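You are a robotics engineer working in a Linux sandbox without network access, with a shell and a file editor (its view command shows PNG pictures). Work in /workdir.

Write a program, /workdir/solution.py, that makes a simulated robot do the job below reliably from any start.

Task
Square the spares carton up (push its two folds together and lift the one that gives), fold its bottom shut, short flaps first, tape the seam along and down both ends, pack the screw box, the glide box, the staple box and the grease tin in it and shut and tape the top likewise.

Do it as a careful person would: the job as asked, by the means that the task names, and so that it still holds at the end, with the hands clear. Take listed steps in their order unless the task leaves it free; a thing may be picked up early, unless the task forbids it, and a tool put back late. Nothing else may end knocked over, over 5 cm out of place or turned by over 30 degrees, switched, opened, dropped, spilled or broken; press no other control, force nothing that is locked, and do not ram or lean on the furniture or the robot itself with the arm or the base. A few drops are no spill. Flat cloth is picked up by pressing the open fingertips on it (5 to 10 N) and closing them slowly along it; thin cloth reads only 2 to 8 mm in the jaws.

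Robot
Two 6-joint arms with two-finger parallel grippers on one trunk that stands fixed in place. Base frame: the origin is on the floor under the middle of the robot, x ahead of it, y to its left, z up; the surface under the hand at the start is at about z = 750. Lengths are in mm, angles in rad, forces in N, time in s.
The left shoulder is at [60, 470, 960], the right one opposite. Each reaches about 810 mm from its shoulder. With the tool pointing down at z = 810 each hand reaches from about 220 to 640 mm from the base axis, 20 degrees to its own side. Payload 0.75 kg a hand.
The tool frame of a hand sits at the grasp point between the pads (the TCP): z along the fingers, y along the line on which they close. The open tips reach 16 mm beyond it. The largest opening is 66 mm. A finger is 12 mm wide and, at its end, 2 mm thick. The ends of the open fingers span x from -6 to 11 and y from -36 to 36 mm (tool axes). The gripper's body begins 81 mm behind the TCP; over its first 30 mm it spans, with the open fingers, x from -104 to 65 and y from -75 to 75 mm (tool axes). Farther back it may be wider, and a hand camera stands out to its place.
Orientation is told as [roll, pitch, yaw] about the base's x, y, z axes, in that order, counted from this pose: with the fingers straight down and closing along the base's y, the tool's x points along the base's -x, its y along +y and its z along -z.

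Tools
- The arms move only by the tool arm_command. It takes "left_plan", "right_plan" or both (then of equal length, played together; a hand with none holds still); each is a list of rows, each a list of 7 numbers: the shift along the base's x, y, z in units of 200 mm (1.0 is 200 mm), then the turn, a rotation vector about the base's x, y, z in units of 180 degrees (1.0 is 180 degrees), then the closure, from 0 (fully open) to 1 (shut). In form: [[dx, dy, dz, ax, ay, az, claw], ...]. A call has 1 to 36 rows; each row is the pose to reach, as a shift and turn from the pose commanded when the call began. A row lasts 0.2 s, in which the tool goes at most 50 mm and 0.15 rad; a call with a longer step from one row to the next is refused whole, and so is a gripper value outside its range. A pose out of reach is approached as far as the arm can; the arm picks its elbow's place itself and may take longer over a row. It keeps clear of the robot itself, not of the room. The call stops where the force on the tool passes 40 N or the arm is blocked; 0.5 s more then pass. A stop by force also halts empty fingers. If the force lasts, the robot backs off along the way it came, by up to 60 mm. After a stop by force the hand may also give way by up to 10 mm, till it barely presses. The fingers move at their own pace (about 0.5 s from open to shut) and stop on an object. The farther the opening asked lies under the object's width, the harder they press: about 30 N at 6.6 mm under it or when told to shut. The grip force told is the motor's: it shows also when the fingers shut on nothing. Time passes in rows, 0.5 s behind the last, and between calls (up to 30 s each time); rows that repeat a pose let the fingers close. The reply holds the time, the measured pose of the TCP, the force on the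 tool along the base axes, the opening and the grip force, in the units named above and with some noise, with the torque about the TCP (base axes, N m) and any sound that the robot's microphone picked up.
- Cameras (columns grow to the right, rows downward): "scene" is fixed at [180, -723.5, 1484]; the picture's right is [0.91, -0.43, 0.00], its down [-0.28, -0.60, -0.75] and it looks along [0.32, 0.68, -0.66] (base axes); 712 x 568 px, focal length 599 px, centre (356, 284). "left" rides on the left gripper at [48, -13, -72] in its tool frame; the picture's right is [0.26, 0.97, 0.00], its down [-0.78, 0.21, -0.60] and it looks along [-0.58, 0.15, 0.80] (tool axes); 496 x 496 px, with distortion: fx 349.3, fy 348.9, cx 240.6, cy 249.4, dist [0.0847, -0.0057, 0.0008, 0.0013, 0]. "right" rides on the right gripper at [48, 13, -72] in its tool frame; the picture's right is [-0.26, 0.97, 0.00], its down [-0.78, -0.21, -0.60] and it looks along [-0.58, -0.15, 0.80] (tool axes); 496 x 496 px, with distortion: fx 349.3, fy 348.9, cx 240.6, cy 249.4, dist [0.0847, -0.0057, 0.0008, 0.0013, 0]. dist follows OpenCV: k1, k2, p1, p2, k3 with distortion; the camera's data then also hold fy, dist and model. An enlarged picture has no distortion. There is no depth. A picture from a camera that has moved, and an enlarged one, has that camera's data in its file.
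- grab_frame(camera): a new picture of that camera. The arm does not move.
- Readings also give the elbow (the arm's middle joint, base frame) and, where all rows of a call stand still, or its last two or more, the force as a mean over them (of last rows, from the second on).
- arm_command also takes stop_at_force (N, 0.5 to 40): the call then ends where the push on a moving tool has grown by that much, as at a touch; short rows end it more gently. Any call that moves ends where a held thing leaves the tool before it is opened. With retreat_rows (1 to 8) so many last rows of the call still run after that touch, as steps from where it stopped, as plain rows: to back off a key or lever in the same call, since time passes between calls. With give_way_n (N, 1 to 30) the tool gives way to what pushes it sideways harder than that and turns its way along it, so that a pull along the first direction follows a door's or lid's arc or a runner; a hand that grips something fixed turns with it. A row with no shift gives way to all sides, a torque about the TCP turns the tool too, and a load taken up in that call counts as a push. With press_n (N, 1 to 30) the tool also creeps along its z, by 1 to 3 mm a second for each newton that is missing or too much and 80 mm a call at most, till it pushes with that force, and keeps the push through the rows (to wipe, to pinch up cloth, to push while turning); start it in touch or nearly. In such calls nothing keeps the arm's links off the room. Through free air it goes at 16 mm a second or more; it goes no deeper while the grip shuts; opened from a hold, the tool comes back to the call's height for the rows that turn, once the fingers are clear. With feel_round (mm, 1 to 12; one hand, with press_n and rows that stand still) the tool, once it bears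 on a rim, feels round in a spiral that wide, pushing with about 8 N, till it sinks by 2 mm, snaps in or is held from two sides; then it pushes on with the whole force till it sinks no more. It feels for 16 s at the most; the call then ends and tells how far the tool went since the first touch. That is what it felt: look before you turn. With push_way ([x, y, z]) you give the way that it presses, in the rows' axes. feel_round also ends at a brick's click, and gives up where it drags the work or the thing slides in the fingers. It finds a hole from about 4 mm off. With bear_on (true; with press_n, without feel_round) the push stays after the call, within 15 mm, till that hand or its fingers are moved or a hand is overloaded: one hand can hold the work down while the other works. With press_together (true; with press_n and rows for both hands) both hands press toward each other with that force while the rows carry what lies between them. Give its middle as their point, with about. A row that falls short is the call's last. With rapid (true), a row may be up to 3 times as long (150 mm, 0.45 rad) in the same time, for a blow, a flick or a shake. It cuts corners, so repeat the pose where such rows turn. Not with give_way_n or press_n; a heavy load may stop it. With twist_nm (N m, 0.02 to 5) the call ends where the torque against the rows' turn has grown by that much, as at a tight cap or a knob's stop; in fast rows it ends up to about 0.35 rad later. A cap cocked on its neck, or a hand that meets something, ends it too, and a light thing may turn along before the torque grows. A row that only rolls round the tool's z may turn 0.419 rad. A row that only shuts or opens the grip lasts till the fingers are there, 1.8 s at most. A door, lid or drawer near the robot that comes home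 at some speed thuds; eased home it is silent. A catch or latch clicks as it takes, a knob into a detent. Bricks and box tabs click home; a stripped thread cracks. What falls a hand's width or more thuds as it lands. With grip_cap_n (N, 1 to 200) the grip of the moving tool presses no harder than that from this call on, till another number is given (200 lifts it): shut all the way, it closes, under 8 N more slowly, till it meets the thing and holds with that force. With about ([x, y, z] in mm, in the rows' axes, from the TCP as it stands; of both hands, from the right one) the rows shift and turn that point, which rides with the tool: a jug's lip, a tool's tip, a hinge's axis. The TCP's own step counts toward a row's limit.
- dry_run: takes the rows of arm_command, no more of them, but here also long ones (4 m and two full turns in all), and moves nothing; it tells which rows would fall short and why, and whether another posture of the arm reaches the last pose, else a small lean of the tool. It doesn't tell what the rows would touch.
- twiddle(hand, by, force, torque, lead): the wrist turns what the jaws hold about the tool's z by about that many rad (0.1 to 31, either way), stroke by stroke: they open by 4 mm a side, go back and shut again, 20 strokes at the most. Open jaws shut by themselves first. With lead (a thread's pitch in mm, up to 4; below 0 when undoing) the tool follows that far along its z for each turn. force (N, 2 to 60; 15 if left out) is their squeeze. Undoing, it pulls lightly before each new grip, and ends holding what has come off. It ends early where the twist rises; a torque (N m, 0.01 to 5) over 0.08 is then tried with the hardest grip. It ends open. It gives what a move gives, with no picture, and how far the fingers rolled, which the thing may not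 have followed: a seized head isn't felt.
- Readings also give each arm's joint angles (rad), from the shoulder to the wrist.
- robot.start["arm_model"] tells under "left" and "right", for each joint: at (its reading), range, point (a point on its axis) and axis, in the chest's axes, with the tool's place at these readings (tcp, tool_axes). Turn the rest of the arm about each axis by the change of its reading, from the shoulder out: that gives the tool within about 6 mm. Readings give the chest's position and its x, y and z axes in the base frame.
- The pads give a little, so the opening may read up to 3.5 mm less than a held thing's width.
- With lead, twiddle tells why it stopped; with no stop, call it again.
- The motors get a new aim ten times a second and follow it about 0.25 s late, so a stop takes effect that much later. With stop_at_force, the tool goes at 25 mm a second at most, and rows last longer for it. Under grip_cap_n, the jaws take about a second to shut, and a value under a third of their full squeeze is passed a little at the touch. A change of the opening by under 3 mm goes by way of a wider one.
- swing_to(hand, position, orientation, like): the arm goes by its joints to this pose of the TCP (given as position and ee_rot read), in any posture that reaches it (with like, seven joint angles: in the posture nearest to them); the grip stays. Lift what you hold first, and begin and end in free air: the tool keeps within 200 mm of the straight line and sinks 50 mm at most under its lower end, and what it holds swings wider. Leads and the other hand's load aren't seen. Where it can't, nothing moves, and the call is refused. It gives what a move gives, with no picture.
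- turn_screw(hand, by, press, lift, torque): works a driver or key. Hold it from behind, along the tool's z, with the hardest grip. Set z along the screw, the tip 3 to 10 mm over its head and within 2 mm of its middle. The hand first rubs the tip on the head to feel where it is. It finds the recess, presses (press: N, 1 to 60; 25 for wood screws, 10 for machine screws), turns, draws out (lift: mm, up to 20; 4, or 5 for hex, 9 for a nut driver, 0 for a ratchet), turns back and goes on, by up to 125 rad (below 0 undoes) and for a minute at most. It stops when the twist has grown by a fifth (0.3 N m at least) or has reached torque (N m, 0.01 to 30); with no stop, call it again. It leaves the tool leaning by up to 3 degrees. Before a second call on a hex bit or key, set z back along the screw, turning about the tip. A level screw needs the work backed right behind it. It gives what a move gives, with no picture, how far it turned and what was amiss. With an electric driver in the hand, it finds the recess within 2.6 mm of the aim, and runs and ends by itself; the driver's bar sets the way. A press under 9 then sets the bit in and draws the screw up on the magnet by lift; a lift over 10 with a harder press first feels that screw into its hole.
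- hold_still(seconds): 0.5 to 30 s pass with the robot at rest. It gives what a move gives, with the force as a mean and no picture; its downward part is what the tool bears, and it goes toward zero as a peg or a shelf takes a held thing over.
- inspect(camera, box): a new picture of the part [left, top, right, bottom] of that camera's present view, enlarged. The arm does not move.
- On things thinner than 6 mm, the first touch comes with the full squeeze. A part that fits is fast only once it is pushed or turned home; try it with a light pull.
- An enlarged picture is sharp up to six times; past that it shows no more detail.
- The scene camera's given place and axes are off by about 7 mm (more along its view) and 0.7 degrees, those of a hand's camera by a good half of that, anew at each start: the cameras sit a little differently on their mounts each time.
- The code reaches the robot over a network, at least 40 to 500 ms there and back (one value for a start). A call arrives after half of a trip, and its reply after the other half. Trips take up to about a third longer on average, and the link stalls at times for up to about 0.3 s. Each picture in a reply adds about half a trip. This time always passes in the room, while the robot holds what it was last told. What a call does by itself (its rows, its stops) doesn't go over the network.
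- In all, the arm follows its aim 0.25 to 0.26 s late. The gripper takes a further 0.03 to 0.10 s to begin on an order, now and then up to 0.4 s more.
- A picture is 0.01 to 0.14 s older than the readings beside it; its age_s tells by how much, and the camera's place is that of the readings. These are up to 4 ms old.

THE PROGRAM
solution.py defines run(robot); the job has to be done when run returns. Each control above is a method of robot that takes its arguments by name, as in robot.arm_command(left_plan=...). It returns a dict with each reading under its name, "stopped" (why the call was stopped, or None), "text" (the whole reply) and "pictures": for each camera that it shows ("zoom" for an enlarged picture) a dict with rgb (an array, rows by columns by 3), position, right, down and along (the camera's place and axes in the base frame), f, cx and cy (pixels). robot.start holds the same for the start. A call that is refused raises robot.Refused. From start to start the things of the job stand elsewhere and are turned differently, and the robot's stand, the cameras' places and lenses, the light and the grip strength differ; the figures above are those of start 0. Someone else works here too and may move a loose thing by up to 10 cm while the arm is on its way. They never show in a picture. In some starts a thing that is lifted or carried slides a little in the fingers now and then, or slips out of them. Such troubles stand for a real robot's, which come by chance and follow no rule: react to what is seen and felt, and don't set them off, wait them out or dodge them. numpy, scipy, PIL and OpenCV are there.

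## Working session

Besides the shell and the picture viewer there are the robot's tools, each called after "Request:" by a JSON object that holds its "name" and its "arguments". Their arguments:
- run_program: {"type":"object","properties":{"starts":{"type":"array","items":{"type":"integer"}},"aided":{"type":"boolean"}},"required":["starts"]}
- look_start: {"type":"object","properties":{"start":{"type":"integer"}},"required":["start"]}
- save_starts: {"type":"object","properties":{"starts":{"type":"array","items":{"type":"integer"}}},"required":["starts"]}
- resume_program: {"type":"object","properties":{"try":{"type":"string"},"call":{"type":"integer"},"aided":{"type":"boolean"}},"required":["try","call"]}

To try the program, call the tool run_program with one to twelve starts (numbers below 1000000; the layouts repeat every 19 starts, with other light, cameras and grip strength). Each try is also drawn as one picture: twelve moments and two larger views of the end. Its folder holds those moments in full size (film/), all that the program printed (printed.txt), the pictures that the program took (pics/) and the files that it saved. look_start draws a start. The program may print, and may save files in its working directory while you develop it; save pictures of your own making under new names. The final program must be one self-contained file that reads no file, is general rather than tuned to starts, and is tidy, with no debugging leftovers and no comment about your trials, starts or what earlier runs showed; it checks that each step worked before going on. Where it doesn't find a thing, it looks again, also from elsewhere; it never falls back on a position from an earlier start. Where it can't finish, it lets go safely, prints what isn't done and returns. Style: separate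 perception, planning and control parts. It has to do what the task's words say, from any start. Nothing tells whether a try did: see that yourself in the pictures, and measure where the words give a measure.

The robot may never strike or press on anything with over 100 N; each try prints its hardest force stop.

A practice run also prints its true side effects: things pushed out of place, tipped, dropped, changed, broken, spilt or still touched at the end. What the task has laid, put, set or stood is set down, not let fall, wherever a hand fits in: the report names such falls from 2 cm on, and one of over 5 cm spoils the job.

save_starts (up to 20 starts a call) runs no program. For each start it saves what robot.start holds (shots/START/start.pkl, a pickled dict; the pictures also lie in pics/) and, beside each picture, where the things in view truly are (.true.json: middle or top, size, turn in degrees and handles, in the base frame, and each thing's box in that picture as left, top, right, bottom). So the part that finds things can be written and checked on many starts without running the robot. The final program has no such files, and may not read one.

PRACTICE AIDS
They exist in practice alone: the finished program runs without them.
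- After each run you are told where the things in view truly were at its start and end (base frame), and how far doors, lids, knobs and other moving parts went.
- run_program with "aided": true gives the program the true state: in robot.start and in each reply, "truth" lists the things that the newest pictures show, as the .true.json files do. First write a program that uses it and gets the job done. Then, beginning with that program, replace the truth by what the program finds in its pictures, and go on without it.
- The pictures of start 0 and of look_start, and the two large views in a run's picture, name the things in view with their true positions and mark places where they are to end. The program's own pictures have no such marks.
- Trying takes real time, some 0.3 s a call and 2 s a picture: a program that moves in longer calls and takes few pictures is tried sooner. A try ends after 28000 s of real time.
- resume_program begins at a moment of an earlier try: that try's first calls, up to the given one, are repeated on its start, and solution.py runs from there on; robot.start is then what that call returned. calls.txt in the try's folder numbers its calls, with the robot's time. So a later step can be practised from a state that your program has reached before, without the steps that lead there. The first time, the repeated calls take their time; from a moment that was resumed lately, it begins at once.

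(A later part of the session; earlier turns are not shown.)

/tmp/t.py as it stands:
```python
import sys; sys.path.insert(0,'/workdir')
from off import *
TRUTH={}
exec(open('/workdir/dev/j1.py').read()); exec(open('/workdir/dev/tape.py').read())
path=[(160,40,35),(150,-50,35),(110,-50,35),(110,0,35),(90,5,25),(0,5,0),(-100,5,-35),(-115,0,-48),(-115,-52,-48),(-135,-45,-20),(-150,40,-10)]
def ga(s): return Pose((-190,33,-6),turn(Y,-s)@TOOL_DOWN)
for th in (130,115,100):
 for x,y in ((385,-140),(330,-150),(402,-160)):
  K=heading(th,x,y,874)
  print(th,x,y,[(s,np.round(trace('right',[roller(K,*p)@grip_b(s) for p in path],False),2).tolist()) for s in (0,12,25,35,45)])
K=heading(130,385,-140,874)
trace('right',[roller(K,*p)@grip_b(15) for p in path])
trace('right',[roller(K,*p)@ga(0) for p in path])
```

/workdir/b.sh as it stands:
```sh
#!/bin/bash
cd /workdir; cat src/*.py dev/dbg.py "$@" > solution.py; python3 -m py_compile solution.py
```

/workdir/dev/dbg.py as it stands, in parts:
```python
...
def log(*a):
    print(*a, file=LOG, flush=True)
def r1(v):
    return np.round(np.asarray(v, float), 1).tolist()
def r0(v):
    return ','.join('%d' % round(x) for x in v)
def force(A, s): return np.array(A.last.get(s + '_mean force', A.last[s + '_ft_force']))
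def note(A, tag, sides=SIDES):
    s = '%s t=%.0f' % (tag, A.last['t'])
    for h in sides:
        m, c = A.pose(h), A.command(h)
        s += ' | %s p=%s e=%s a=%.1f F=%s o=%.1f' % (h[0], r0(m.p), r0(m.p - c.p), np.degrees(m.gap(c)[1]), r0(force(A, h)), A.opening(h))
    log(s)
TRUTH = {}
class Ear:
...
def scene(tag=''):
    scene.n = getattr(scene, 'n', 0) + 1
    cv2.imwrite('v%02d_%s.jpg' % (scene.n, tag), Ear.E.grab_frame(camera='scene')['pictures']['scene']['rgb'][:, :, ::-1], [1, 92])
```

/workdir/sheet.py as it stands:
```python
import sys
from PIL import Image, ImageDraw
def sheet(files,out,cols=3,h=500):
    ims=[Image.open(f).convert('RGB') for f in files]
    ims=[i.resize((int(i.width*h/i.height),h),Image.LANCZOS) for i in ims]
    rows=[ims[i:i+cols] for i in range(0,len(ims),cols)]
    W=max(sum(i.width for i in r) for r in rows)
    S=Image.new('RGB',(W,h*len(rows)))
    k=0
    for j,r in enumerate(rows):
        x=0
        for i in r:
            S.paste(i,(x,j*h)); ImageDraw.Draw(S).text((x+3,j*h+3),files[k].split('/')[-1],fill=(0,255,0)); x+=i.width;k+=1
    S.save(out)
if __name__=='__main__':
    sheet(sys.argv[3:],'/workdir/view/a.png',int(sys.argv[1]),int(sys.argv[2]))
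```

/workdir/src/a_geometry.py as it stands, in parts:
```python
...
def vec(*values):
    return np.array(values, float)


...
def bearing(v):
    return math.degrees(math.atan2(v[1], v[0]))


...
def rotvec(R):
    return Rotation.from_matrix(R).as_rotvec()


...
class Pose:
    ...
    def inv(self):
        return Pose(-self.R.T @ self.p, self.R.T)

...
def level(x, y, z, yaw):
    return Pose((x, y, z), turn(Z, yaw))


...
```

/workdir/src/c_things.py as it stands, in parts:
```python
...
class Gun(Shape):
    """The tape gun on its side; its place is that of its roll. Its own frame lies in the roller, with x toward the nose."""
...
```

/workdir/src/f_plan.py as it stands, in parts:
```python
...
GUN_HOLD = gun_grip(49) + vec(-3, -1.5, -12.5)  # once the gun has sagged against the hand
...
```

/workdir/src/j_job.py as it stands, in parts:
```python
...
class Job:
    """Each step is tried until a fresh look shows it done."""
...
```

```bash
cd /workdir; cat lib.py; cat l.sh v.sh py; cat dev/t.py | head -80; ls dev an; ls runs/069 runs/069/* | head -40
```

```text
import os; os.environ['OMP_NUM_THREADS']=os.environ['OPENBLAS_NUM_THREADS']='1'
import glob,pickle,json,time,sys
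for f in sorted(glob.glob('/workdir/src/*.py')): exec(compile(open(f).read(),f,'exec'))
np.set_printoptions(precision=2,suppress=True,linewidth=200)
def trace(side, ways, show=True, n=8, flipped=False):
    q0=None; worst=9; fast=0
    for i,(a,b) in enumerate(zip(ways[:1]+ways[:-1],ways)):
        for s in np.linspace(0,1,n+1)[1:]:
            P=a.toward(b,s); q=posture(side,P,flipped)
            if q0 is not None: fast=max(fast,np.abs(q-q0).max())
            q0=q; worst=min(worst,leeway(side,P,flipped))
        if show: print(i,P.p.round(),round(stretch(side,P)),q)
    return round(worst,2),round(fast,2)
def grid(ims,cols,h=None,out='/workdir/view/a.png'):
    h=h or ims[0].shape[0]; ims=[cv2.resize(i,(int(i.shape[1]*h/i.shape[0]),h),interpolation=cv2.INTER_AREA if i.shape[0]>h else cv2.INTER_CUBIC) for i in ims]
    rows=[np.hstack(ims[i:i+cols]) for i in range(0,len(ims),cols)]; W=max(r.shape[1] for r in rows)
    cv2.imwrite(out,np.vstack([np.pad(r,((0,0),(0,W-r.shape[1]),(0,0))) for r in rows])[:,:,::-1])
def records(run):
    out=[]; fh=open(glob.glob(f'/workdir/runs/{run}*/rec.pkl')[0],'rb')
    while True:
        try: out.append(pickle.load(fh))
        except EOFError: return out
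def pictures(run):
    out=[]; R=records(run); C=Calibration(pickle.load(open(glob.glob(f'/workdir/runs/{run}*/start.pkl')[0],'rb'))); C.assume(R[-1][4] if len(R[-1][4])==34 else np.c_[R[-1][4][:24].reshape(2,12),np.zeros((2,5))].ravel()/C.SPREAD)
    last=None
    for i,(name,k,r,sent,err) in enumerate(R):
        if 'left_joint angles' in r: last=r
        for n,p in r.get('pictures',{}).items():
            side=k['camera']
            if side not in SIDES or last is None: continue
            q=posture(side,camera_pose(p)@C.mount[side].inv(),joint_angles(last,side)[4]<0)
            P=Picture({**p,'rgb':cv2.imdecode(p['rgb'],1)},side,q,last[side+'_opening']); P.reply=r; P.cal=C; P.call=i; P.last=last
            P.truth={t['name'].replace('spares carton ', ''): t for t in r.get('truth', [])}; out.append(P)
    try: C._balance(out[:16])
    except Exception: pass
    C.cast={s:np.nan_to_num(c,nan=1) for s,c in C.cast.items()}
    for P in out: C.place(P)
    return out
def draw(shape,pic,k=1):
    im=cv2.resize(pic.rgb,None,fx=k,fy=k,interpolation=cv2.INTER_CUBIC); im[cv2.resize(pic.clear,None,fx=k,fy=k)<.5]//=2; im[cv2.resize(pic.clear,None,fx=k,fy=k)<.5,2]+=40
    for sh in shape if isinstance(shape,list) else [shape]:
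        if sh is None: continue
        parts=sh.parts(); o=Outline(parts,pic)
        if len(o.rows)==0: continue
        g,pl=o.edges(parts,3)
        for p,gg,w in zip(pic.project(o.points(parts)),g,pl): cv2.circle(im,tuple(np.round(((p+.5)*k-.5)*4).astype(int)),5,(0,255,0) if w>.5 and abs(gg)<2.2 else (255,0,255),-1,shift=2)
    return im
def survey_of(run):
    A=pictures(run); C=A[0].cal; f=f'/workdir/an/e_{run}.pkl'
    if os.path.exists(f): C.assume(pickle.load(open(f,'rb')))
    T={}
    for p in A: C.place(p); T.update(p.truth)
    return A,T
def true_item(T,n):
    t=T[n]; return Item(n,*t['centre'][:2],t['foot_top_z'][0],t['yaw']+90*(t['size'][1]>t['size'][0]))
def crop(im,c,r):
    c=np.nan_to_num(c)
    x,y=int(np.clip(c[0]-r,0,im.shape[1]-2*r)),int(np.clip(c[1]-r,0,im.shape[0]-2*r)); return im[y:y+2*r,x:x+2*r]
#!/bin/bash
# l.sh [lines] : logs of the last run, all starts
cd /workdir; n=$(ls runs | tail -1 | cut -d_ -f1); for d in runs/${n}_*; do echo "== $d $(tail -1 $d/calls.txt | cut -c1-30)"; grep -v '^CAL' $d/log.txt | tail -n ${1:-999} | cut -c1-${W:-170}; tail -n 4 $d/printed.txt | cut -c1-200; done; date
#!/bin/bash
# v.sh cols height [glob] : log and sheet of the last run
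cd /workdir; d=${D:-$(ls -d runs/* | tail -1)}; echo $d; cat $d/log.txt | cut -c1-${W:-330}; tail -n 8 $d/printed.txt | cut -c1-300
rm -f view/a.png; f=$(ls $d/${3:-v*}.jpg 2>/dev/null); [ -n "$f" ] && python3 sheet.py ${1:-4} ${2:-380} $f; date
#!/bin/bash
cd /workdir; PYTHONPATH=/workdir:$PYTHONPATH exec python3 "$@"
def flat_truth():
    c = TRUTH['spares carton']; return level(*c['centre'][:2], TABLE, c['yaw'])
def box_truth():
    c = TRUTH['spares carton']; a = turn(Z, c['yaw']) @ X
    lw = TRUTH['left wall']; d = vec(*lw['centre']) - vec(*c['centre'])
    if d @ a > 0: a = -a
    n = np.cross(Z, a); n *= np.sign(n @ d)
    t = lw['now']
    p = vec(*c['centre']) + 76.75 * (n * sin(t) + a * cos(t))
    return Pose(p, np.column_stack([a, np.cross(Z, a), Z]))
def kpose(K): return '%s yaw %.0f' % (r0(K.p), K.yaw)
def calibrated(robot):
    A = begin(robot); pics, doubt = survey(A); log('CAL %.2f' % doubt, np.round(A.calibration.errors, 5).tolist()); around.cam = pics[-1]
    return A
def tips(A, K, tag):
    log('   ', tag, 't=%.0f' % A.last['t'], [r0(K.inv() @ (A.pose(s) @ vec(-3, 0, 16))) for s in SIDES], [r0(A.force(s) @ K.R) for s in SIDES])
def things_truth():
    return [Thing(n, level(*TRUTH[n]['centre'], TRUTH[n]['yaw']), TRUTH[n]['size']) for n in ('screw box', 'glide box', 'staple box', 'grease tin') if n in TRUTH]
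def tube_truth(A):
    snap(A, 'look'); now = {t['name'].replace('spares carton ', ''): t for t in Ear.last['truth']}
    if 'left wall' in now and 'right wall' in now:
        l, r = (vec(*now[n]['centre']) for n in ('left wall', 'right wall')); K = level(*(l + r) / 2, bearing(r - l))
    else:
        c, b = TRUTH['spares carton'], TRUTH['back wall']; K = level(*(vec(*c['centre']) + vec(*b['centre'])) / 2, wrap(c['yaw'] + 70, 180) - 70)
    log('   tube', kpose(K)); return K
def dbg(J, F, tag):
    A = J.arms; snap(A, tag, box=around(A, F.flat @ vec(20, 0, 60), 290))
    log('     tips', r0(F.flat.inv() @ (A.pose('left') @ F.left_tip)), r0(F.flat.inv() @ (A.pose('right') @ F.RIGHT_TIP)), 'F', r0(A.force('left') @ F.flat.R), r0(A.force('right') @ F.flat.R))
def look(J, K, tag, y=0, cam='scene'):
    A = J.arms; snap(A, tag, cam, box=around(A, K.p + vec(0, 0, 50), 220) if cam == 'scene' else None)
    log('     tips', [r0(K.inv() @ (A.pose(s) @ vec(3, y, 16))) for s in SIDES], 'F', [r0(A.force(s) @ K.R) for s in SIDES], 'o', r0([A.opening(s) for s in SIDES]))
def goals(x0, z): return [level(np.clip(x0 - 15, 335, 410) - dx, y, z, yaw) for y in (-140, -165, -190, -215) for dx, yaw in ((0, -90), (15, -82))]
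def squared(A, J):
    for higher in (0, -1.2, 1.2, 0):
        F = Folds(flat_truth(), things_truth())
        if J.lift_fold(F, higher): break
        snap(A, 'fail')
    else: raise Trouble('flat')
    J.overbend(F); return tube_truth(A)
CALS = {3: [-0.03116, 6e-05, 0.00137, 0.04718, 0.04098, 0.00616, -1.45747, -1.02282, -2.85704, -0.00068, -0.00227, -0.00126, 0.0111, 0.00426, -0.00264, 0.00238, -0.01788, 0.07342, 5.67014, -2.41342, 2.3945, -0.00521, 0.00018, -0.00081, 2.65512, 4.87017, 13.06769, -0.00502, -0.0165, -0.0008],
 6: [-0.01697, -0.01125, 0.00333, 0.01628, 0.02305, 0.00437, -1.47577, 3.15749, -13.33942, 0.00111, 0.00178, 0.00183, 0.02615, -0.00311, -0.00659, -0.04821, -0.01874, -0.04166, -3.50786, 0.54028, -0.70083, 0.00373, -0.00176, -0.00063, 1.90778, -0.66462, 1.40949, -0.01146, -0.00186, -0.01072]}
FLAT = {3: level(350, -94, 750, -89), 6: level(429, -200, 750, -90)}
def gun_truth():
    g = TRUTH['red tape gun']; return level(*g['centre'], g['yaw']) @ Pose((141.5, -50.5, 0))
def true_gun(G):
    g = TRUTH['red tape gun']
    def make(x): return Pose(G.p + x[:3], spin(x[3:] / 100) @ G.R)
    def res(x):
        T = make(x); yaw = math.radians(g['yaw'])
        return np.r_[T @ vec(-141.5, 50.5, 0) - g['centre'], T @ vec(-234.5, 33, 0) - g['handles'][0], math.degrees(math.acos(T.R[2, 2])) - g['tilt'],
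                     57 * (T.R[1, 0] * math.cos(yaw) - T.R[0, 0] * math.sin(yaw)), x[3:] * .03]
    return make(least_squares(res, np.zeros(6)).x)
def tlog(J, S, s):
    A, K = J.arms, S.box; snap(A, 'tape', box=around(A, K.p + vec(0, 0, 50), 230))
    G = A.pose('right') @ S.hold.inv(); T = K.inv() @ true_gun(G); z = T.R[:, 2]; top = vec(0, 0, 51.5)
    log('     want %s lead %s read %s TRUE %s' % (r0(s), r0(S.lead), r0(K.inv() @ G.p - top), r0(T.p - top)), 'lean %.0f yaw %.1f tilt %.1f' % (math.degrees(math.atan2(-T.R[0, 0], -T.R[2, 0])), math.degrees(math.asin(z[0])), math.degrees(math.asin(z[2]))),
        'F', r0(A.force('right') @ K.R), 'M', r1(A.last['right_moment'] @ G.R), 'slip', r0(np.degrees(rotvec(G.R.T @ K.R @ T.R))), 'left', r0(K.inv() @ (A.pose('left') @ vec(3, 0, 16)) - top), r0(A.force('left') @ K.R))
def view(A, side, target, toward, distance, tag='view'):
    P = viewpoint(side, A.calibration.mount[side], target, toward, distance, A.command(side)); log('   view', r0(P.p), r1(posture(side, P)))
    A.swing(side, P); return snap(A, tag, side)
def resync(A):
    for s in SIDES: A.swing(s, A.pose(s), A.flipped[s])
def hold_truth(A):
    snap(A, 'gun'); H = gun_grip(48); H2 = true_gun(A.pose('right') @ H.inv()).inv() @ A.pose('right'); log('H', r1(H2.p), r1(np.degrees(rotvec((H2 @ H.inv()).R)))); return H2
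def glog(J, H):
    A = J.arms; snap(A, 'gun', 'right'); note(A, 'put', ['right']); T = true_gun(A.pose('right') @ H.inv()); log('    gun', r0(T.p), r0(np.degrees(rotvec(T.R))), 'hold', r0((T.inv() @ A.pose('right')).p))
def item_truth(n):
    t = TRUTH[n]; size, yaw = list(t['size']), t['yaw']
    if size[1] > size[0]: size, yaw = [size[1], size[0], size[2]], yaw + 90
    return Thing(n, level(*t['centre'], yaw), size)
def taped(A, J, K):
    top = Strip.TOP
    A.swing('left', finger(K, 'left', (40, 0, 170), 44)); view(A, 'right', vec(410, -520, 780), -Z, 400); G = gun_truth()
    J.take_gun(G); A.go('right', A.command('right') + (1130 - A.command('right').p[2]) * Z)
    S = Strip(K, gun_grip(48)); A.reach(right=S.hand(*S.NEAR[0]) + 100 * Z); A.go('right', S.hand(*S.NEAR[0]))
    S.hold = hold_truth(A)
    J.hold_down(finger(K, 'left', (25, 0, top), 44), 0, 16); S.box = K = tube_truth(A)
    J.tape(S)
    A.move(A.pose('left') + 100 * Z, A.pose('right') + 130 * Z); snap(A, 'end', box=around(A, K.p + vec(0, 0, 50), 200))
    A.reach(right=S.hand(120, 120, 0), claw={'left': 0}); view(A, 'left', K @ vec(-113, 0, 10), K.R @ vec(1, 0, -1.2), 230)
an:
049_start16.pkl
049_start5.pkl
ba.py
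c_051_start7.pkl
c_052_start17.pkl
c_056_start0.pkl
c_057_start3.pkl
c_057_start6.pkl
c_070_start20.pkl
c_070_start21.pkl
c_070_start23.pkl
c_070_start24.pkl
c_070_start27.pkl
c_070_start28.pkl
c_070_start29.pkl
c_070_start31.pkl
c_070_start33.pkl
c_070_start34.pkl
cache.py
cal2.py
design.py
e_070_start20.pkl
e_070_start21.pkl
e_070_start23.pkl
e_070_start24.pkl
e_070_start27.pkl
e_070_start28.pkl
e_070_start29.pkl
e_070_start31.pkl
e_070_start33.pkl
e_070_start34.pkl
fit.py
fric.py
fric2.py
lay.py
model.py
roll.py
seat.py
stiff.py

dev:
box.py
c1.py
c2.py
core.py
dbg.py
e1.py
e10.py
e11.py
e12.py
e13.py
e14.py
e15.py
e2.py
e3.py
e4.py
e5.py
e6.py
e7.py
e8.py
e9.py
gunlib.py
j1.py
k1.py
k2.py
k3.py
k4.py
k5.py
k6.py
k7.py
kin.py
s1.py
s2.py
sq.py
t.py
tape.py
x1.py
x2.py
x_tape.pyls: cannot access 'runs/069': No such file or directory
ls: cannot access 'runs/069/*': No such file or directory
```

```bash
cd /workdir; cat > dev/spy.py <<'EOF'
import traceback, time as _time
def _st(s):
    return '%s [%s] m=%.2f d=%.1f' % (s.name, r0(s.state), s.match, s.doubt) + (' %s%s' % ('L' if s.lying else 'S', 'c' if s.lower_shut else 'o') if isinstance(s, Carton) else '')
def _true(s):
    T = {t['name'].replace('spares carton ', ''): t for t in Ear.last.get('truth', [])} if hasattr(Ear, 'last') else {}
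    T = {**TRUTH, **T}
    try:
        if isinstance(s, Carton):
            l, r = (vec(*T[n]['centre']) for n in ('left wall', 'right wall'))
            return ' | true %s yaw %.0f' % (r0((l + r) / 2), bearing(r - l)) + ' ' + ' '.join('%s%.0f' % (''.join(w[0] for w in n.split()), t['now']) for n, t in T.items() if 'now' in t)
        if isinstance(s, Item):
            t = T[s.name]; return ' | true %s yaw %.0f' % (r0(t['centre']), t['yaw'] + 90 * (t['size'][1] > t['size'][0]))
        if isinstance(s, Gun):
            g = T['red tape gun']; return ' | true %s yaw %.1f' % (r0((level(*g['centre'], g['yaw']) @ Pose((141.5, -50.5, 0)) @ Gun.ROLL)), g['yaw'])
    except KeyError: pass
    return ''
def _wrap(owner, name, after=None, before=None):
    get, put = ((lambda: owner[name]), (lambda f: owner.__setitem__(name, f))) if isinstance(owner, dict) else ((lambda: getattr(owner, name)), (lambda f: setattr(owner, name, f)))
    f = get()
    def g(*a, **k):
        if before: before(*a, **k)
        out = f(*a, **k)
        if after: after(out, *a, **k)
        return out
    put(g)
G = globals()
def _now(): return 't=%.0f c=%d' % (Ear.last['t'] if hasattr(Ear, 'last') else 0, Ear.calls)
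SNAP = True
def _snap(tag):
    if SNAP: last = Ear.last; scene(tag); Ear.last = last
_wrap(G, 'recognise', lambda out, g, p: log('    see', _st(out) + _true(out) if out else 'NOTHING ' + _st(g[0]), _now()))
_wrap(G, 'discover', lambda out, g, p: log('    disc', _st(out) + _true(out) if out else 'NOTHING ' + g.name))
_wrap(Eyes, 'confirm', lambda out, *a: log('    conf', _st(out) + _true(out), _now()))
_wrap(Eyes, 'hold_on_gun', lambda out, *a: log('    hold', r1(out.p), r1(np.degrees(rotvec((out @ GUN_HOLD.inv()).R))), _now()))
_wrap(Eyes, 'survey', lambda out, e, *a: log('    survey doubt %.1f' % e.arms.calibration.doubt, _now()))
_wrap(G, 'tape_cover', lambda out, *a: log('    cover', np.round(out, 2).tolist()))
_wrap(Strip, 'steer', lambda out, s, point, hand: log('      strip', r0(point), 'lead', r0(s.lead), 'F', r0(force(Ear.A, 'right') @ s.box.R)))
for _n in ('lift_fold', 'overbend', 'carry', 'drag', 'splay_long_flaps', 'fold_short_flaps', 'fold_long_flaps', 'take_gun', 'lay_strip', 'put_gun', 'set_down'):
    _wrap(G, _n, lambda out, *a, _n=_n, **k: (log('   ', _n, 'done', '' if out is None else r1(out), r1(list(a[2].floor.values())) if _n == 'lift_fold' else '', _now()), _snap(_n)))
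def _attempt(self, name, work, is_done, _f=Job.attempt):
    def work2(count):
        log('==', name, count, _now())
        try: work(count)
        except self.troubles as e:
            log('   TROUBLE', repr(e)[:150], _now(), '@', ' < '.join('%s:%d' % (f.name, f.lineno) for f in traceback.extract_tb(e.__traceback__)[::-1] if f.name not in ('g', 'work2', '_take_reply', 'call'))[:150]); note(self.arms, '    '); _snap('trouble'); raise
    return _f(self, name, work2, is_done)
Job.attempt = _attempt
def run(robot):
    job = Job(Ear(robot)); Ear.A = job.arms; Ear.job = job
    try:
        main(job) if 'main' in G else job.run()
    except Exception:
        log(traceback.format_exc()[-1500:])
    log('END', _now())
EOF
./b.sh dev/spy.py && echo built
```

```text
built
```

Request:
{"name": "run_program", "arguments": {"starts": [3,6], "aided": true}}

```text
start 3: the program crashed; ended at 47 s after 26 calls; force stops 0; side effects: none; picture: runs/071_start3/film.png
truly, at the start (base frame, mm): spares carton middle [350.0, -94.0, 752.0], turned -89.0 degrees; screw box middle [411.0, 369.0, 771.0], turned -161.0 degrees; spares carton inside top [308.0, -95.0, 828.0], turned -89.0 degrees; glide box middle [358.0, 240.0, 781.0], turned -161.0 degrees; staple box middle [324.0, 336.0, 768.0], turned -161.0 degrees; grease tin middle [445.0, 270.0, 774.0], turned -161.0 degrees; spares carton left bottom flap middle [267.0, -61.0, 758.0], turned to 0.0 degrees (shut 90.0, open 0.0); spares carton left wall middle [349.0, -59.0, 758.0], turned to 2.0 degrees (shut 90.0, open 0.0); spares carton front bottom flap middle [264.0, -96.0, 752.0], turned to 0.0 degrees (shut 90.0, open 0.0); picking tray middle [384.0, 304.0, 757.0], turned -161.0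 degrees; spares carton left top flap middle [431.0, -57.0, 758.0], turned to 0.0 degrees (shut 90.0, open 0.0); spares carton front top flap middle [436.0, -92.0, 752.0], turned to 0.0 degrees (shut 90.0, open 0.0); spares carton back bottom flap middle [268.0, -246.0, 761.0], turned to 0.0 degrees (shut 90.0, open 0.0); spares carton back wall middle [354.0, -244.0, 761.0], turned to 178.0 degrees (shut 90.0, open 0.0); spares carton right bottom flap middle [272.0, -281.0, 754.0], turned to -0.0 degrees (shut 90.0, open 0.0); spares carton right wall middle [355.0, -279.0, 754.0], turned to 2.0 degrees (shut 90.0, open 0.0)
truly, at the end (base frame, mm): spares carton middle [350.0, -94.0, 752.0], turned -89.0 degrees; screw box middle [411.0, 369.0, 771.0], turned -161.0 degrees; spares carton inside top [308.0, -95.0, 828.0], turned -89.0 degrees; glide box middle [358.0, 240.0, 781.0], turned -161.0 degrees; staple box middle [324.0, 336.0, 768.0], turned -161.0 degrees; grease tin middle [445.0, 270.0, 774.0], turned -161.0 degrees; red tape gun middle [408.0, -530.0, 779.0], turned 1.0 degrees; carton leaflet middle [720.0, -210.0, 963.0], turned -90.0 degrees; spares carton right top flap middle [437.0, -277.0, 754.0], turned to -0.0 degrees (shut 90.0, open 0.0); picking tray middle [384.0, 304.0, 757.0], turned -161.0 degrees; flat screwdriver middle [768.0, -442.0, 764.0], turned 6.0 degrees; spares carton back top flap middle [440.0, -242.0, 761.0], turned to 0.0 degrees (shut 90.0, open 0.0); spares carton right wall middle [355.0, -279.0, 754.0], turned to 2.0 degrees (shut 90.0, open 0.0)
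truly, parts that move: spares carton left bottom flap turns from 90 (shut) to 0 (open) degrees: 0 at the start, 0 to 0 on the way, 0 at the end; spares carton left wall turns from 90 (shut) to 0 (open) degrees: 2 at the start, 2 to 2 on the way, 2 at the end; spares carton front bottom flap turns from 90 (shut) to 0 (open) degrees: 0 at the start, 0 to 0 on the way, 0 at the end; spares carton left top flap turns from 90 (shut) to 0 (open) degrees: 0 at the start, 0 to 0 on the way, 0 at the end; spares carton front top flap turns from 90 (shut) to 0 (open) degrees: 0 at the start, 0 to 0 on the way, 0 at the end; spares carton back bottom flap turns from 90 (shut) to 0 (open) degrees: 0 at the start, 0 to 0 on the way, 0 at the end; spares carton back wall turns from 90 (shut) to 0 (open) degrees: 178 at the start, 178 to 178 on the way, 178 at the end; spares carton right bottom flap turns from 90 (shut) to 0 (open) degrees: -0 at the start, -0 to -0 on the way, -0 at the end
Traceback (most recent call last):
  File "solution.py", line 1737, in run
    log('END', _now())
               ~~~~^^
  File "solution.py", line 1710, in _now
    def _now(): return 't=%.0f c=%d' % (Ear.last['t'] if hasattr(Ear, 'last') else 0, Ear.calls)
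                                        ~~~~~~~~^^^^^
KeyError: 't'

start 6: the program crashed; ended at 42 s after 26 calls; force stops 0; side effects: none; picture: runs/071_start6/film.png
truly, at the start (base frame, mm): spares carton middle [429.0, -200.0, 752.0], turned -90.0 degrees; screw box middle [475.0, 156.0, 771.0], turned 166.0 degrees; spares carton inside top [387.0, -200.0, 828.0], turned -90.0 degrees; glide box middle [361.0, 78.0, 781.0], turned 166.0 degrees; staple box middle [386.0, 177.0, 768.0], turned 166.0 degrees; grease tin middle [450.0, 55.0, 774.0], turned 166.0 degrees; picking tray middle [418.0, 117.0, 757.0], turned 166.0 degrees; spares carton left bottom flap middle [347.0, -165.0, 758.0], turned to 0.0 degrees (shut 90.0, open 0.0); spares carton front bottom flap middle [343.0, -200.0, 752.0], turned to 0.0 degrees (shut 90.0, open 0.0); spares carton left wall middle [429.0, -165.0, 758.0], turned to 2.0 degrees (shut 90.0, open 0.0); spares carton back bottom flap middle [343.0, -350.0, 761.0], turned to 0.0 degrees (shut 90.0, open 0.0); spares carton back wall middle [429.0, -350.0, 761.0], turned to 178.0 degrees (shut 90.0, open 0.0); spares carton right bottom flap middle [347.0, -385.0, 754.0], turned to -0.0 degrees (shut 90.0, open 0.0); spares carton left top flap middle [512.0, -165.0, 758.0], turned to 0.0 degrees (shut 90.0, open 0.0); screw middle [636.0, -76.0, 821.0], turned -90.0 degrees; spares carton right wall middle [429.0, -385.0, 754.0], turned to 2.0 degrees (shut 90.0, open 0.0)
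truly, at the end (base frame, mm): spares carton middle [429.0, -200.0, 752.0], turned -90.0 degrees; screw box middle [475.0, 156.0, 771.0], turned 166.0 degrees; spares carton inside top [387.0, -200.0, 828.0], turned -90.0 degrees; glide box middle [361.0, 78.0, 781.0], turned 166.0 degrees; staple box middle [386.0, 177.0, 768.0], turned 166.0 degrees; grease tin middle [450.0, 55.0, 774.0], turned 166.0 degrees; red tape gun middle [459.0, -630.0, 779.0], turned 0.0 degrees; spares carton right top flap middle [512.0, -385.0, 754.0], turned to -0.0 degrees (shut 90.0, open 0.0); spares carton right wall middle [429.0, -385.0, 754.0], turned to 2.0 degrees (shut 90.0, open 0.0); spares carton back wall middle [429.0, -350.0, 761.0], turned to 178.0 degrees (shut 90.0, open 0.0); spares carton back top flap middle [516.0, -350.0, 761.0], turned to 0.0 degrees (shut 90.0, open 0.0); carton leaflet middle [770.0, -310.0, 963.0], turned -90.0 degrees; spares carton right bottom flap middle [347.0, -385.0, 754.0], turned to -0.0 degrees (shut 90.0, open 0.0); spares carton back bottom flap middle [343.0, -350.0, 761.0], turned to 0.0 degrees (shut 90.0, open 0.0)
truly, parts that move: spares carton left bottom flap turns from 90 (shut) to 0 (open) degrees: 0 at the start, 0 to 0 on the way, 0 at the end; spares carton front bottom flap turns from 90 (shut) to 0 (open) degrees: 0 at the start, 0 to 0 on the way, 0 at the end; spares carton left wall turns from 90 (shut) to 0 (open) degrees: 2 at the start, 2 to 2 on the way, 2 at the end; spares carton back bottom flap turns from 90 (shut) to 0 (open) degrees: 0 at the start, 0 to 0 on the way, 0 at the end; spares carton back wall turns from 90 (shut) to 0 (open) degrees: 178 at the start, 178 to 178 on the way, 178 at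 the end; spares carton right bottom flap turns from 90 (shut) to 0 (open) degrees: -0 at the start, -0 to -0 on the way, -0 at the end; spares carton left top flap turns from 90 (shut) to 0 (open) degrees: 0 at the start, 0 to 0 on the way, 0 at the end; spares carton right wall turns from 90 (shut) to 0 (open) degrees: 2 at the start, 2 to 2 on the way, 2 at the end
Traceback (most recent call last):
  File "solution.py", line 1737, in run
    log('END', _now())
               ~~~~^^
  File "solution.py", line 1710, in _now
    def _now(): return 't=%.0f c=%d' % (Ear.last['t'] if hasattr(Ear, 'last') else 0, Ear.calls)
                                        ~~~~~~~~^^^^^
KeyError: 't'
```

```bash
cd /workdir; sed -i "s/def _now(): .*/def _now(): return 't=%.0f c=%d' % (Ear.A.last['t'], Ear.calls)/" dev/spy.py; ./b.sh dev/spy.py && echo built; cat runs/071_start3/log.txt | head -5
```

```text
built
== find the things 0 t=0 c=0
Traceback (most recent call last):
  File "solution.py", line 1734, in run
    main(job) if 'main' in G else job.run()
                                  ~~~~~~~^^
```

Request:
{"name": "run_program", "arguments": {"starts": [3,6], "aided": true}}

```text
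start 3: the program ran to its end; ended at 503 s after 231 calls; force stops 0; side effects: none; picture: runs/072_start3/film.png
truly, at the start (base frame, mm): spares carton middle [350.0, -94.0, 752.0], turned -89.0 degrees; screw box middle [411.0, 369.0, 771.0], turned -161.0 degrees; spares carton inside top [308.0, -95.0, 828.0], turned -89.0 degrees; glide box middle [358.0, 240.0, 781.0], turned -161.0 degrees; staple box middle [324.0, 336.0, 768.0], turned -161.0 degrees; grease tin middle [445.0, 270.0, 774.0], turned -161.0 degrees; spares carton left bottom flap middle [267.0, -61.0, 758.0], turned to 0.0 degrees (shut 90.0, open 0.0); spares carton left wall middle [349.0, -59.0, 758.0], turned to 2.0 degrees (shut 90.0, open 0.0); spares carton front bottom flap middle [264.0, -96.0, 752.0], turned to 0.0 degrees (shut 90.0, open 0.0); picking tray middle [384.0, 304.0, 757.0], turned -161.0 degrees; spares carton left top flap middle [431.0, -57.0, 758.0], turned to 0.0 degrees (shut 90.0, open 0.0); spares carton front top flap middle [436.0, -92.0, 752.0], turned to 0.0 degrees (shut 90.0, open 0.0); spares carton back bottom flap middle [268.0, -246.0, 761.0], turned to 0.0 degrees (shut 90.0, open 0.0); spares carton back wall middle [354.0, -244.0, 761.0], turned to 178.0 degrees (shut 90.0, open 0.0); spares carton right bottom flap middle [272.0, -281.0, 754.0], turned to -0.0 degrees (shut 90.0, open 0.0); spares carton right wall middle [355.0, -279.0, 754.0], turned to 2.0 degrees (shut 90.0, open 0.0)
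truly, at the end (base frame, mm): spares carton middle [247.0, -189.0, 874.0], turned -63.0 degrees; spares carton inside top [316.0, -154.0, 916.0], turned -63.0 degrees; glide box middle [358.0, 240.0, 781.0], turned -161.0 degrees; grease tin middle [445.0, 270.0, 774.0], turned -161.0 degrees; spares carton back bottom flap middle [387.0, -125.0, 960.0], turned to 0.0 degrees (shut 90.0, open 0.0); spares carton front bottom flap middle [248.0, -188.0, 960.0], turned to 0.9 degrees (shut 90.0, open 0.0); spares carton right bottom flap middle [353.0, -224.0, 905.0], turned to 110.2 degrees (shut 90.0, open 0.0); spares carton right wall middle [368.0, -256.0, 874.0], turned to 87.3 degrees (shut 90.0, open 0.0); spares carton back wall middle [387.0, -125.0, 874.0], turned to 92.7 degrees (shut 90.0, open 0.0); spares carton left bottom flap middle [281.0, -90.0, 905.0], turned to 110.2 degrees (shut 90.0, open 0.0)
truly, parts that move: spares carton left bottom flap turns from 90 (shut) to 0 (open) degrees: 0 at the start, 0 to 164.9 on the way, 110.2 at the end; spares carton left wall turns from 90 (shut) to 0 (open) degrees: 2 at the start, 2 to 135 on the way, 87.3 at the end; spares carton front bottom flap turns from 90 (shut) to 0 (open) degrees: 0 at the start, 0 to 0.9 on the way, 0.9 at the end; spares carton left top flap turns from 90 (shut) to 0 (open) degrees: 0 at the start, 0 to 0 on the way, -0 at the end; spares carton front top flap turns from 90 (shut) to 0 (open) degrees: 0 at the start, 0 to 1.9 on the way, 0.9 at the end; spares carton back bottom flap turns from 90 (shut) to 0 (open) degrees: 0 at the start, 0 to 0 on the way, 0 at the end; spares carton back wall turns from 90 (shut) to 0 (open) degrees: 178 at the start, 45 to 178 on the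 way, 92.7 at the end; spares carton right bottom flap turns from 90 (shut) to 0 (open) degrees: -0 at the start, -0 to 164.1 on the way, 110.2 at the end
Trouble on try 1 to fold the bottom shut: a short flap has not stayed in
Trouble in letting go: left hand out of reach, approached as far as the arm can
Trouble on try 2 to fold the bottom shut: a short flap has not stayed in
Trouble on try 3 to fold the bottom shut: a short flap has not stayed in
Trouble on try 4 to fold the bottom shut: a short flap has not stayed in
Trouble on try 5 to fold the bottom shut: a short flap has not stayed in
Trouble on try 6 to fold the bottom shut: a short flap has not stayed in
Not done: fold the bottom shut, tape the bottom, lay it on its side, stand it upright, place it for packing, open its flaps wide, pack the glide box, pack the screw box, pack the staple box, pack the grease tin, fold the top shut, tape the top

start 6: the program ran to its end; ended at 484 s after 235 calls; force stops 0; side effects: none; picture: runs/072_start6/film.png
truly, at the start (base frame, mm): spares carton middle [429.0, -200.0, 752.0], turned -90.0 degrees; screw box middle [475.0, 156.0, 771.0], turned 166.0 degrees; spares carton inside top [387.0, -200.0, 828.0], turned -90.0 degrees; glide box middle [361.0, 78.0, 781.0], turned 166.0 degrees; staple box middle [386.0, 177.0, 768.0], turned 166.0 degrees; grease tin middle [450.0, 55.0, 774.0], turned 166.0 degrees; picking tray middle [418.0, 117.0, 757.0], turned 166.0 degrees; spares carton left bottom flap middle [347.0, -165.0, 758.0], turned to 0.0 degrees (shut 90.0, open 0.0); spares carton front bottom flap middle [343.0, -200.0, 752.0], turned to 0.0 degrees (shut 90.0, open 0.0); spares carton left wall middle [429.0, -165.0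, 758.0], turned to 2.0 degrees (shut 90.0, open 0.0); spares carton back bottom flap middle [343.0, -350.0, 761.0], turned to 0.0 degrees (shut 90.0, open 0.0); spares carton back wall middle [429.0, -350.0, 761.0], turned to 178.0 degrees (shut 90.0, open 0.0); spares carton right bottom flap middle [347.0, -385.0, 754.0], turned to -0.0 degrees (shut 90.0, open 0.0); spares carton left top flap middle [512.0, -165.0, 758.0], turned to 0.0 degrees (shut 90.0, open 0.0); screw middle [636.0, -76.0, 821.0], turned -90.0 degrees; spares carton right wall middle [429.0, -385.0, 754.0], turned to 2.0 degrees (shut 90.0, open 0.0)
truly, at the end (base frame, mm): spares carton middle [302.0, -242.0, 874.0], turned -44.0 degrees; screw box middle [475.0, 156.0, 771.0], turned 166.0 degrees; spares carton inside top [355.0, -187.0, 916.0], turned -44.0 degrees; staple box middle [386.0, 177.0, 768.0], turned 166.0 degrees; grease tin middle [450.0, 55.0, 774.0], turned 166.0 degrees; spares carton back bottom flap middle [403.0, -147.0, 958.0], turned to 22.0 degrees (shut 90.0, open 0.0); spares carton front bottom flap middle [320.0, -223.0, 949.0], turned to 44.8 degrees (shut 90.0, open 0.0); spares carton right bottom flap middle [412.0, -240.0, 912.0], turned to 99.6 degrees (shut 90.0, open 0.0); spares carton left bottom flap middle [303.0, -139.0, 912.0], turned to 99.4 degrees (shut 90.0, open 0.0); spares carton right wall middle [438.0, -267.0, 874.0], turned to 87.4 degrees (shut 90.0, open 0.0); spares carton back wall middle [413.0, -136.0, 874.0], turned to 92.6 degrees (shut 90.0, open 0.0); spares carton left wall middle [277.0, -111.0, 874.0], turned to 87.4 degrees (shut 90.0, open 0.0)
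truly, parts that move: spares carton left bottom flap turns from 90 (shut) to 0 (open) degrees: 0 at the start, 0 to 164.7 on the way, 99.4 at the end; spares carton front bottom flap turns from 90 (shut) to 0 (open) degrees: 0 at the start, 0 to 86.3 on the way, 44.8 at the end; spares carton left wall turns from 90 (shut) to 0 (open) degrees: 2 at the start, 2 to 135 on the way, 87.4 at the end; spares carton back bottom flap turns from 90 (shut) to 0 (open) degrees: 0 at the start, 0 to 45.3 on the way, 22 at the end; spares carton back wall turns from 90 (shut) to 0 (open) degrees: 178 at the start, 45 to 178 on the way, 92.6 at the end; spares carton right bottom flap turns from 90 (shut) to 0 (open) degrees: -0 at the start, -0 to 165.7 on the way, 99.6 at the end; spares carton left top flap turns from 90 (shut) to 0 (open) degrees: 0 at the start, 0 to 0 on the way, -0 at the end; spares carton right wall turns from 90 (shut) to 0 (open) degrees: 2 at the start, 2 to 135 on the way, 87.4 at the end
Trouble on try 1 to fold the bottom shut: a short flap has not stayed in
Trouble on try 2 to fold the bottom shut: a short flap has not stayed in
Trouble on try 3 to fold the bottom shut: a short flap has not stayed in
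Trouble on try 4 to fold the bottom shut: a short flap has not stayed in
Trouble on try 5 to fold the bottom shut: a short flap has not stayed in
Not done: fold the bottom shut, tape the bottom, lay it on its side, stand it upright, place it for packing, open its flaps wide, pack the glide box, pack the screw box, pack the staple box, pack the grease tin, fold the top shut, tape the top
```

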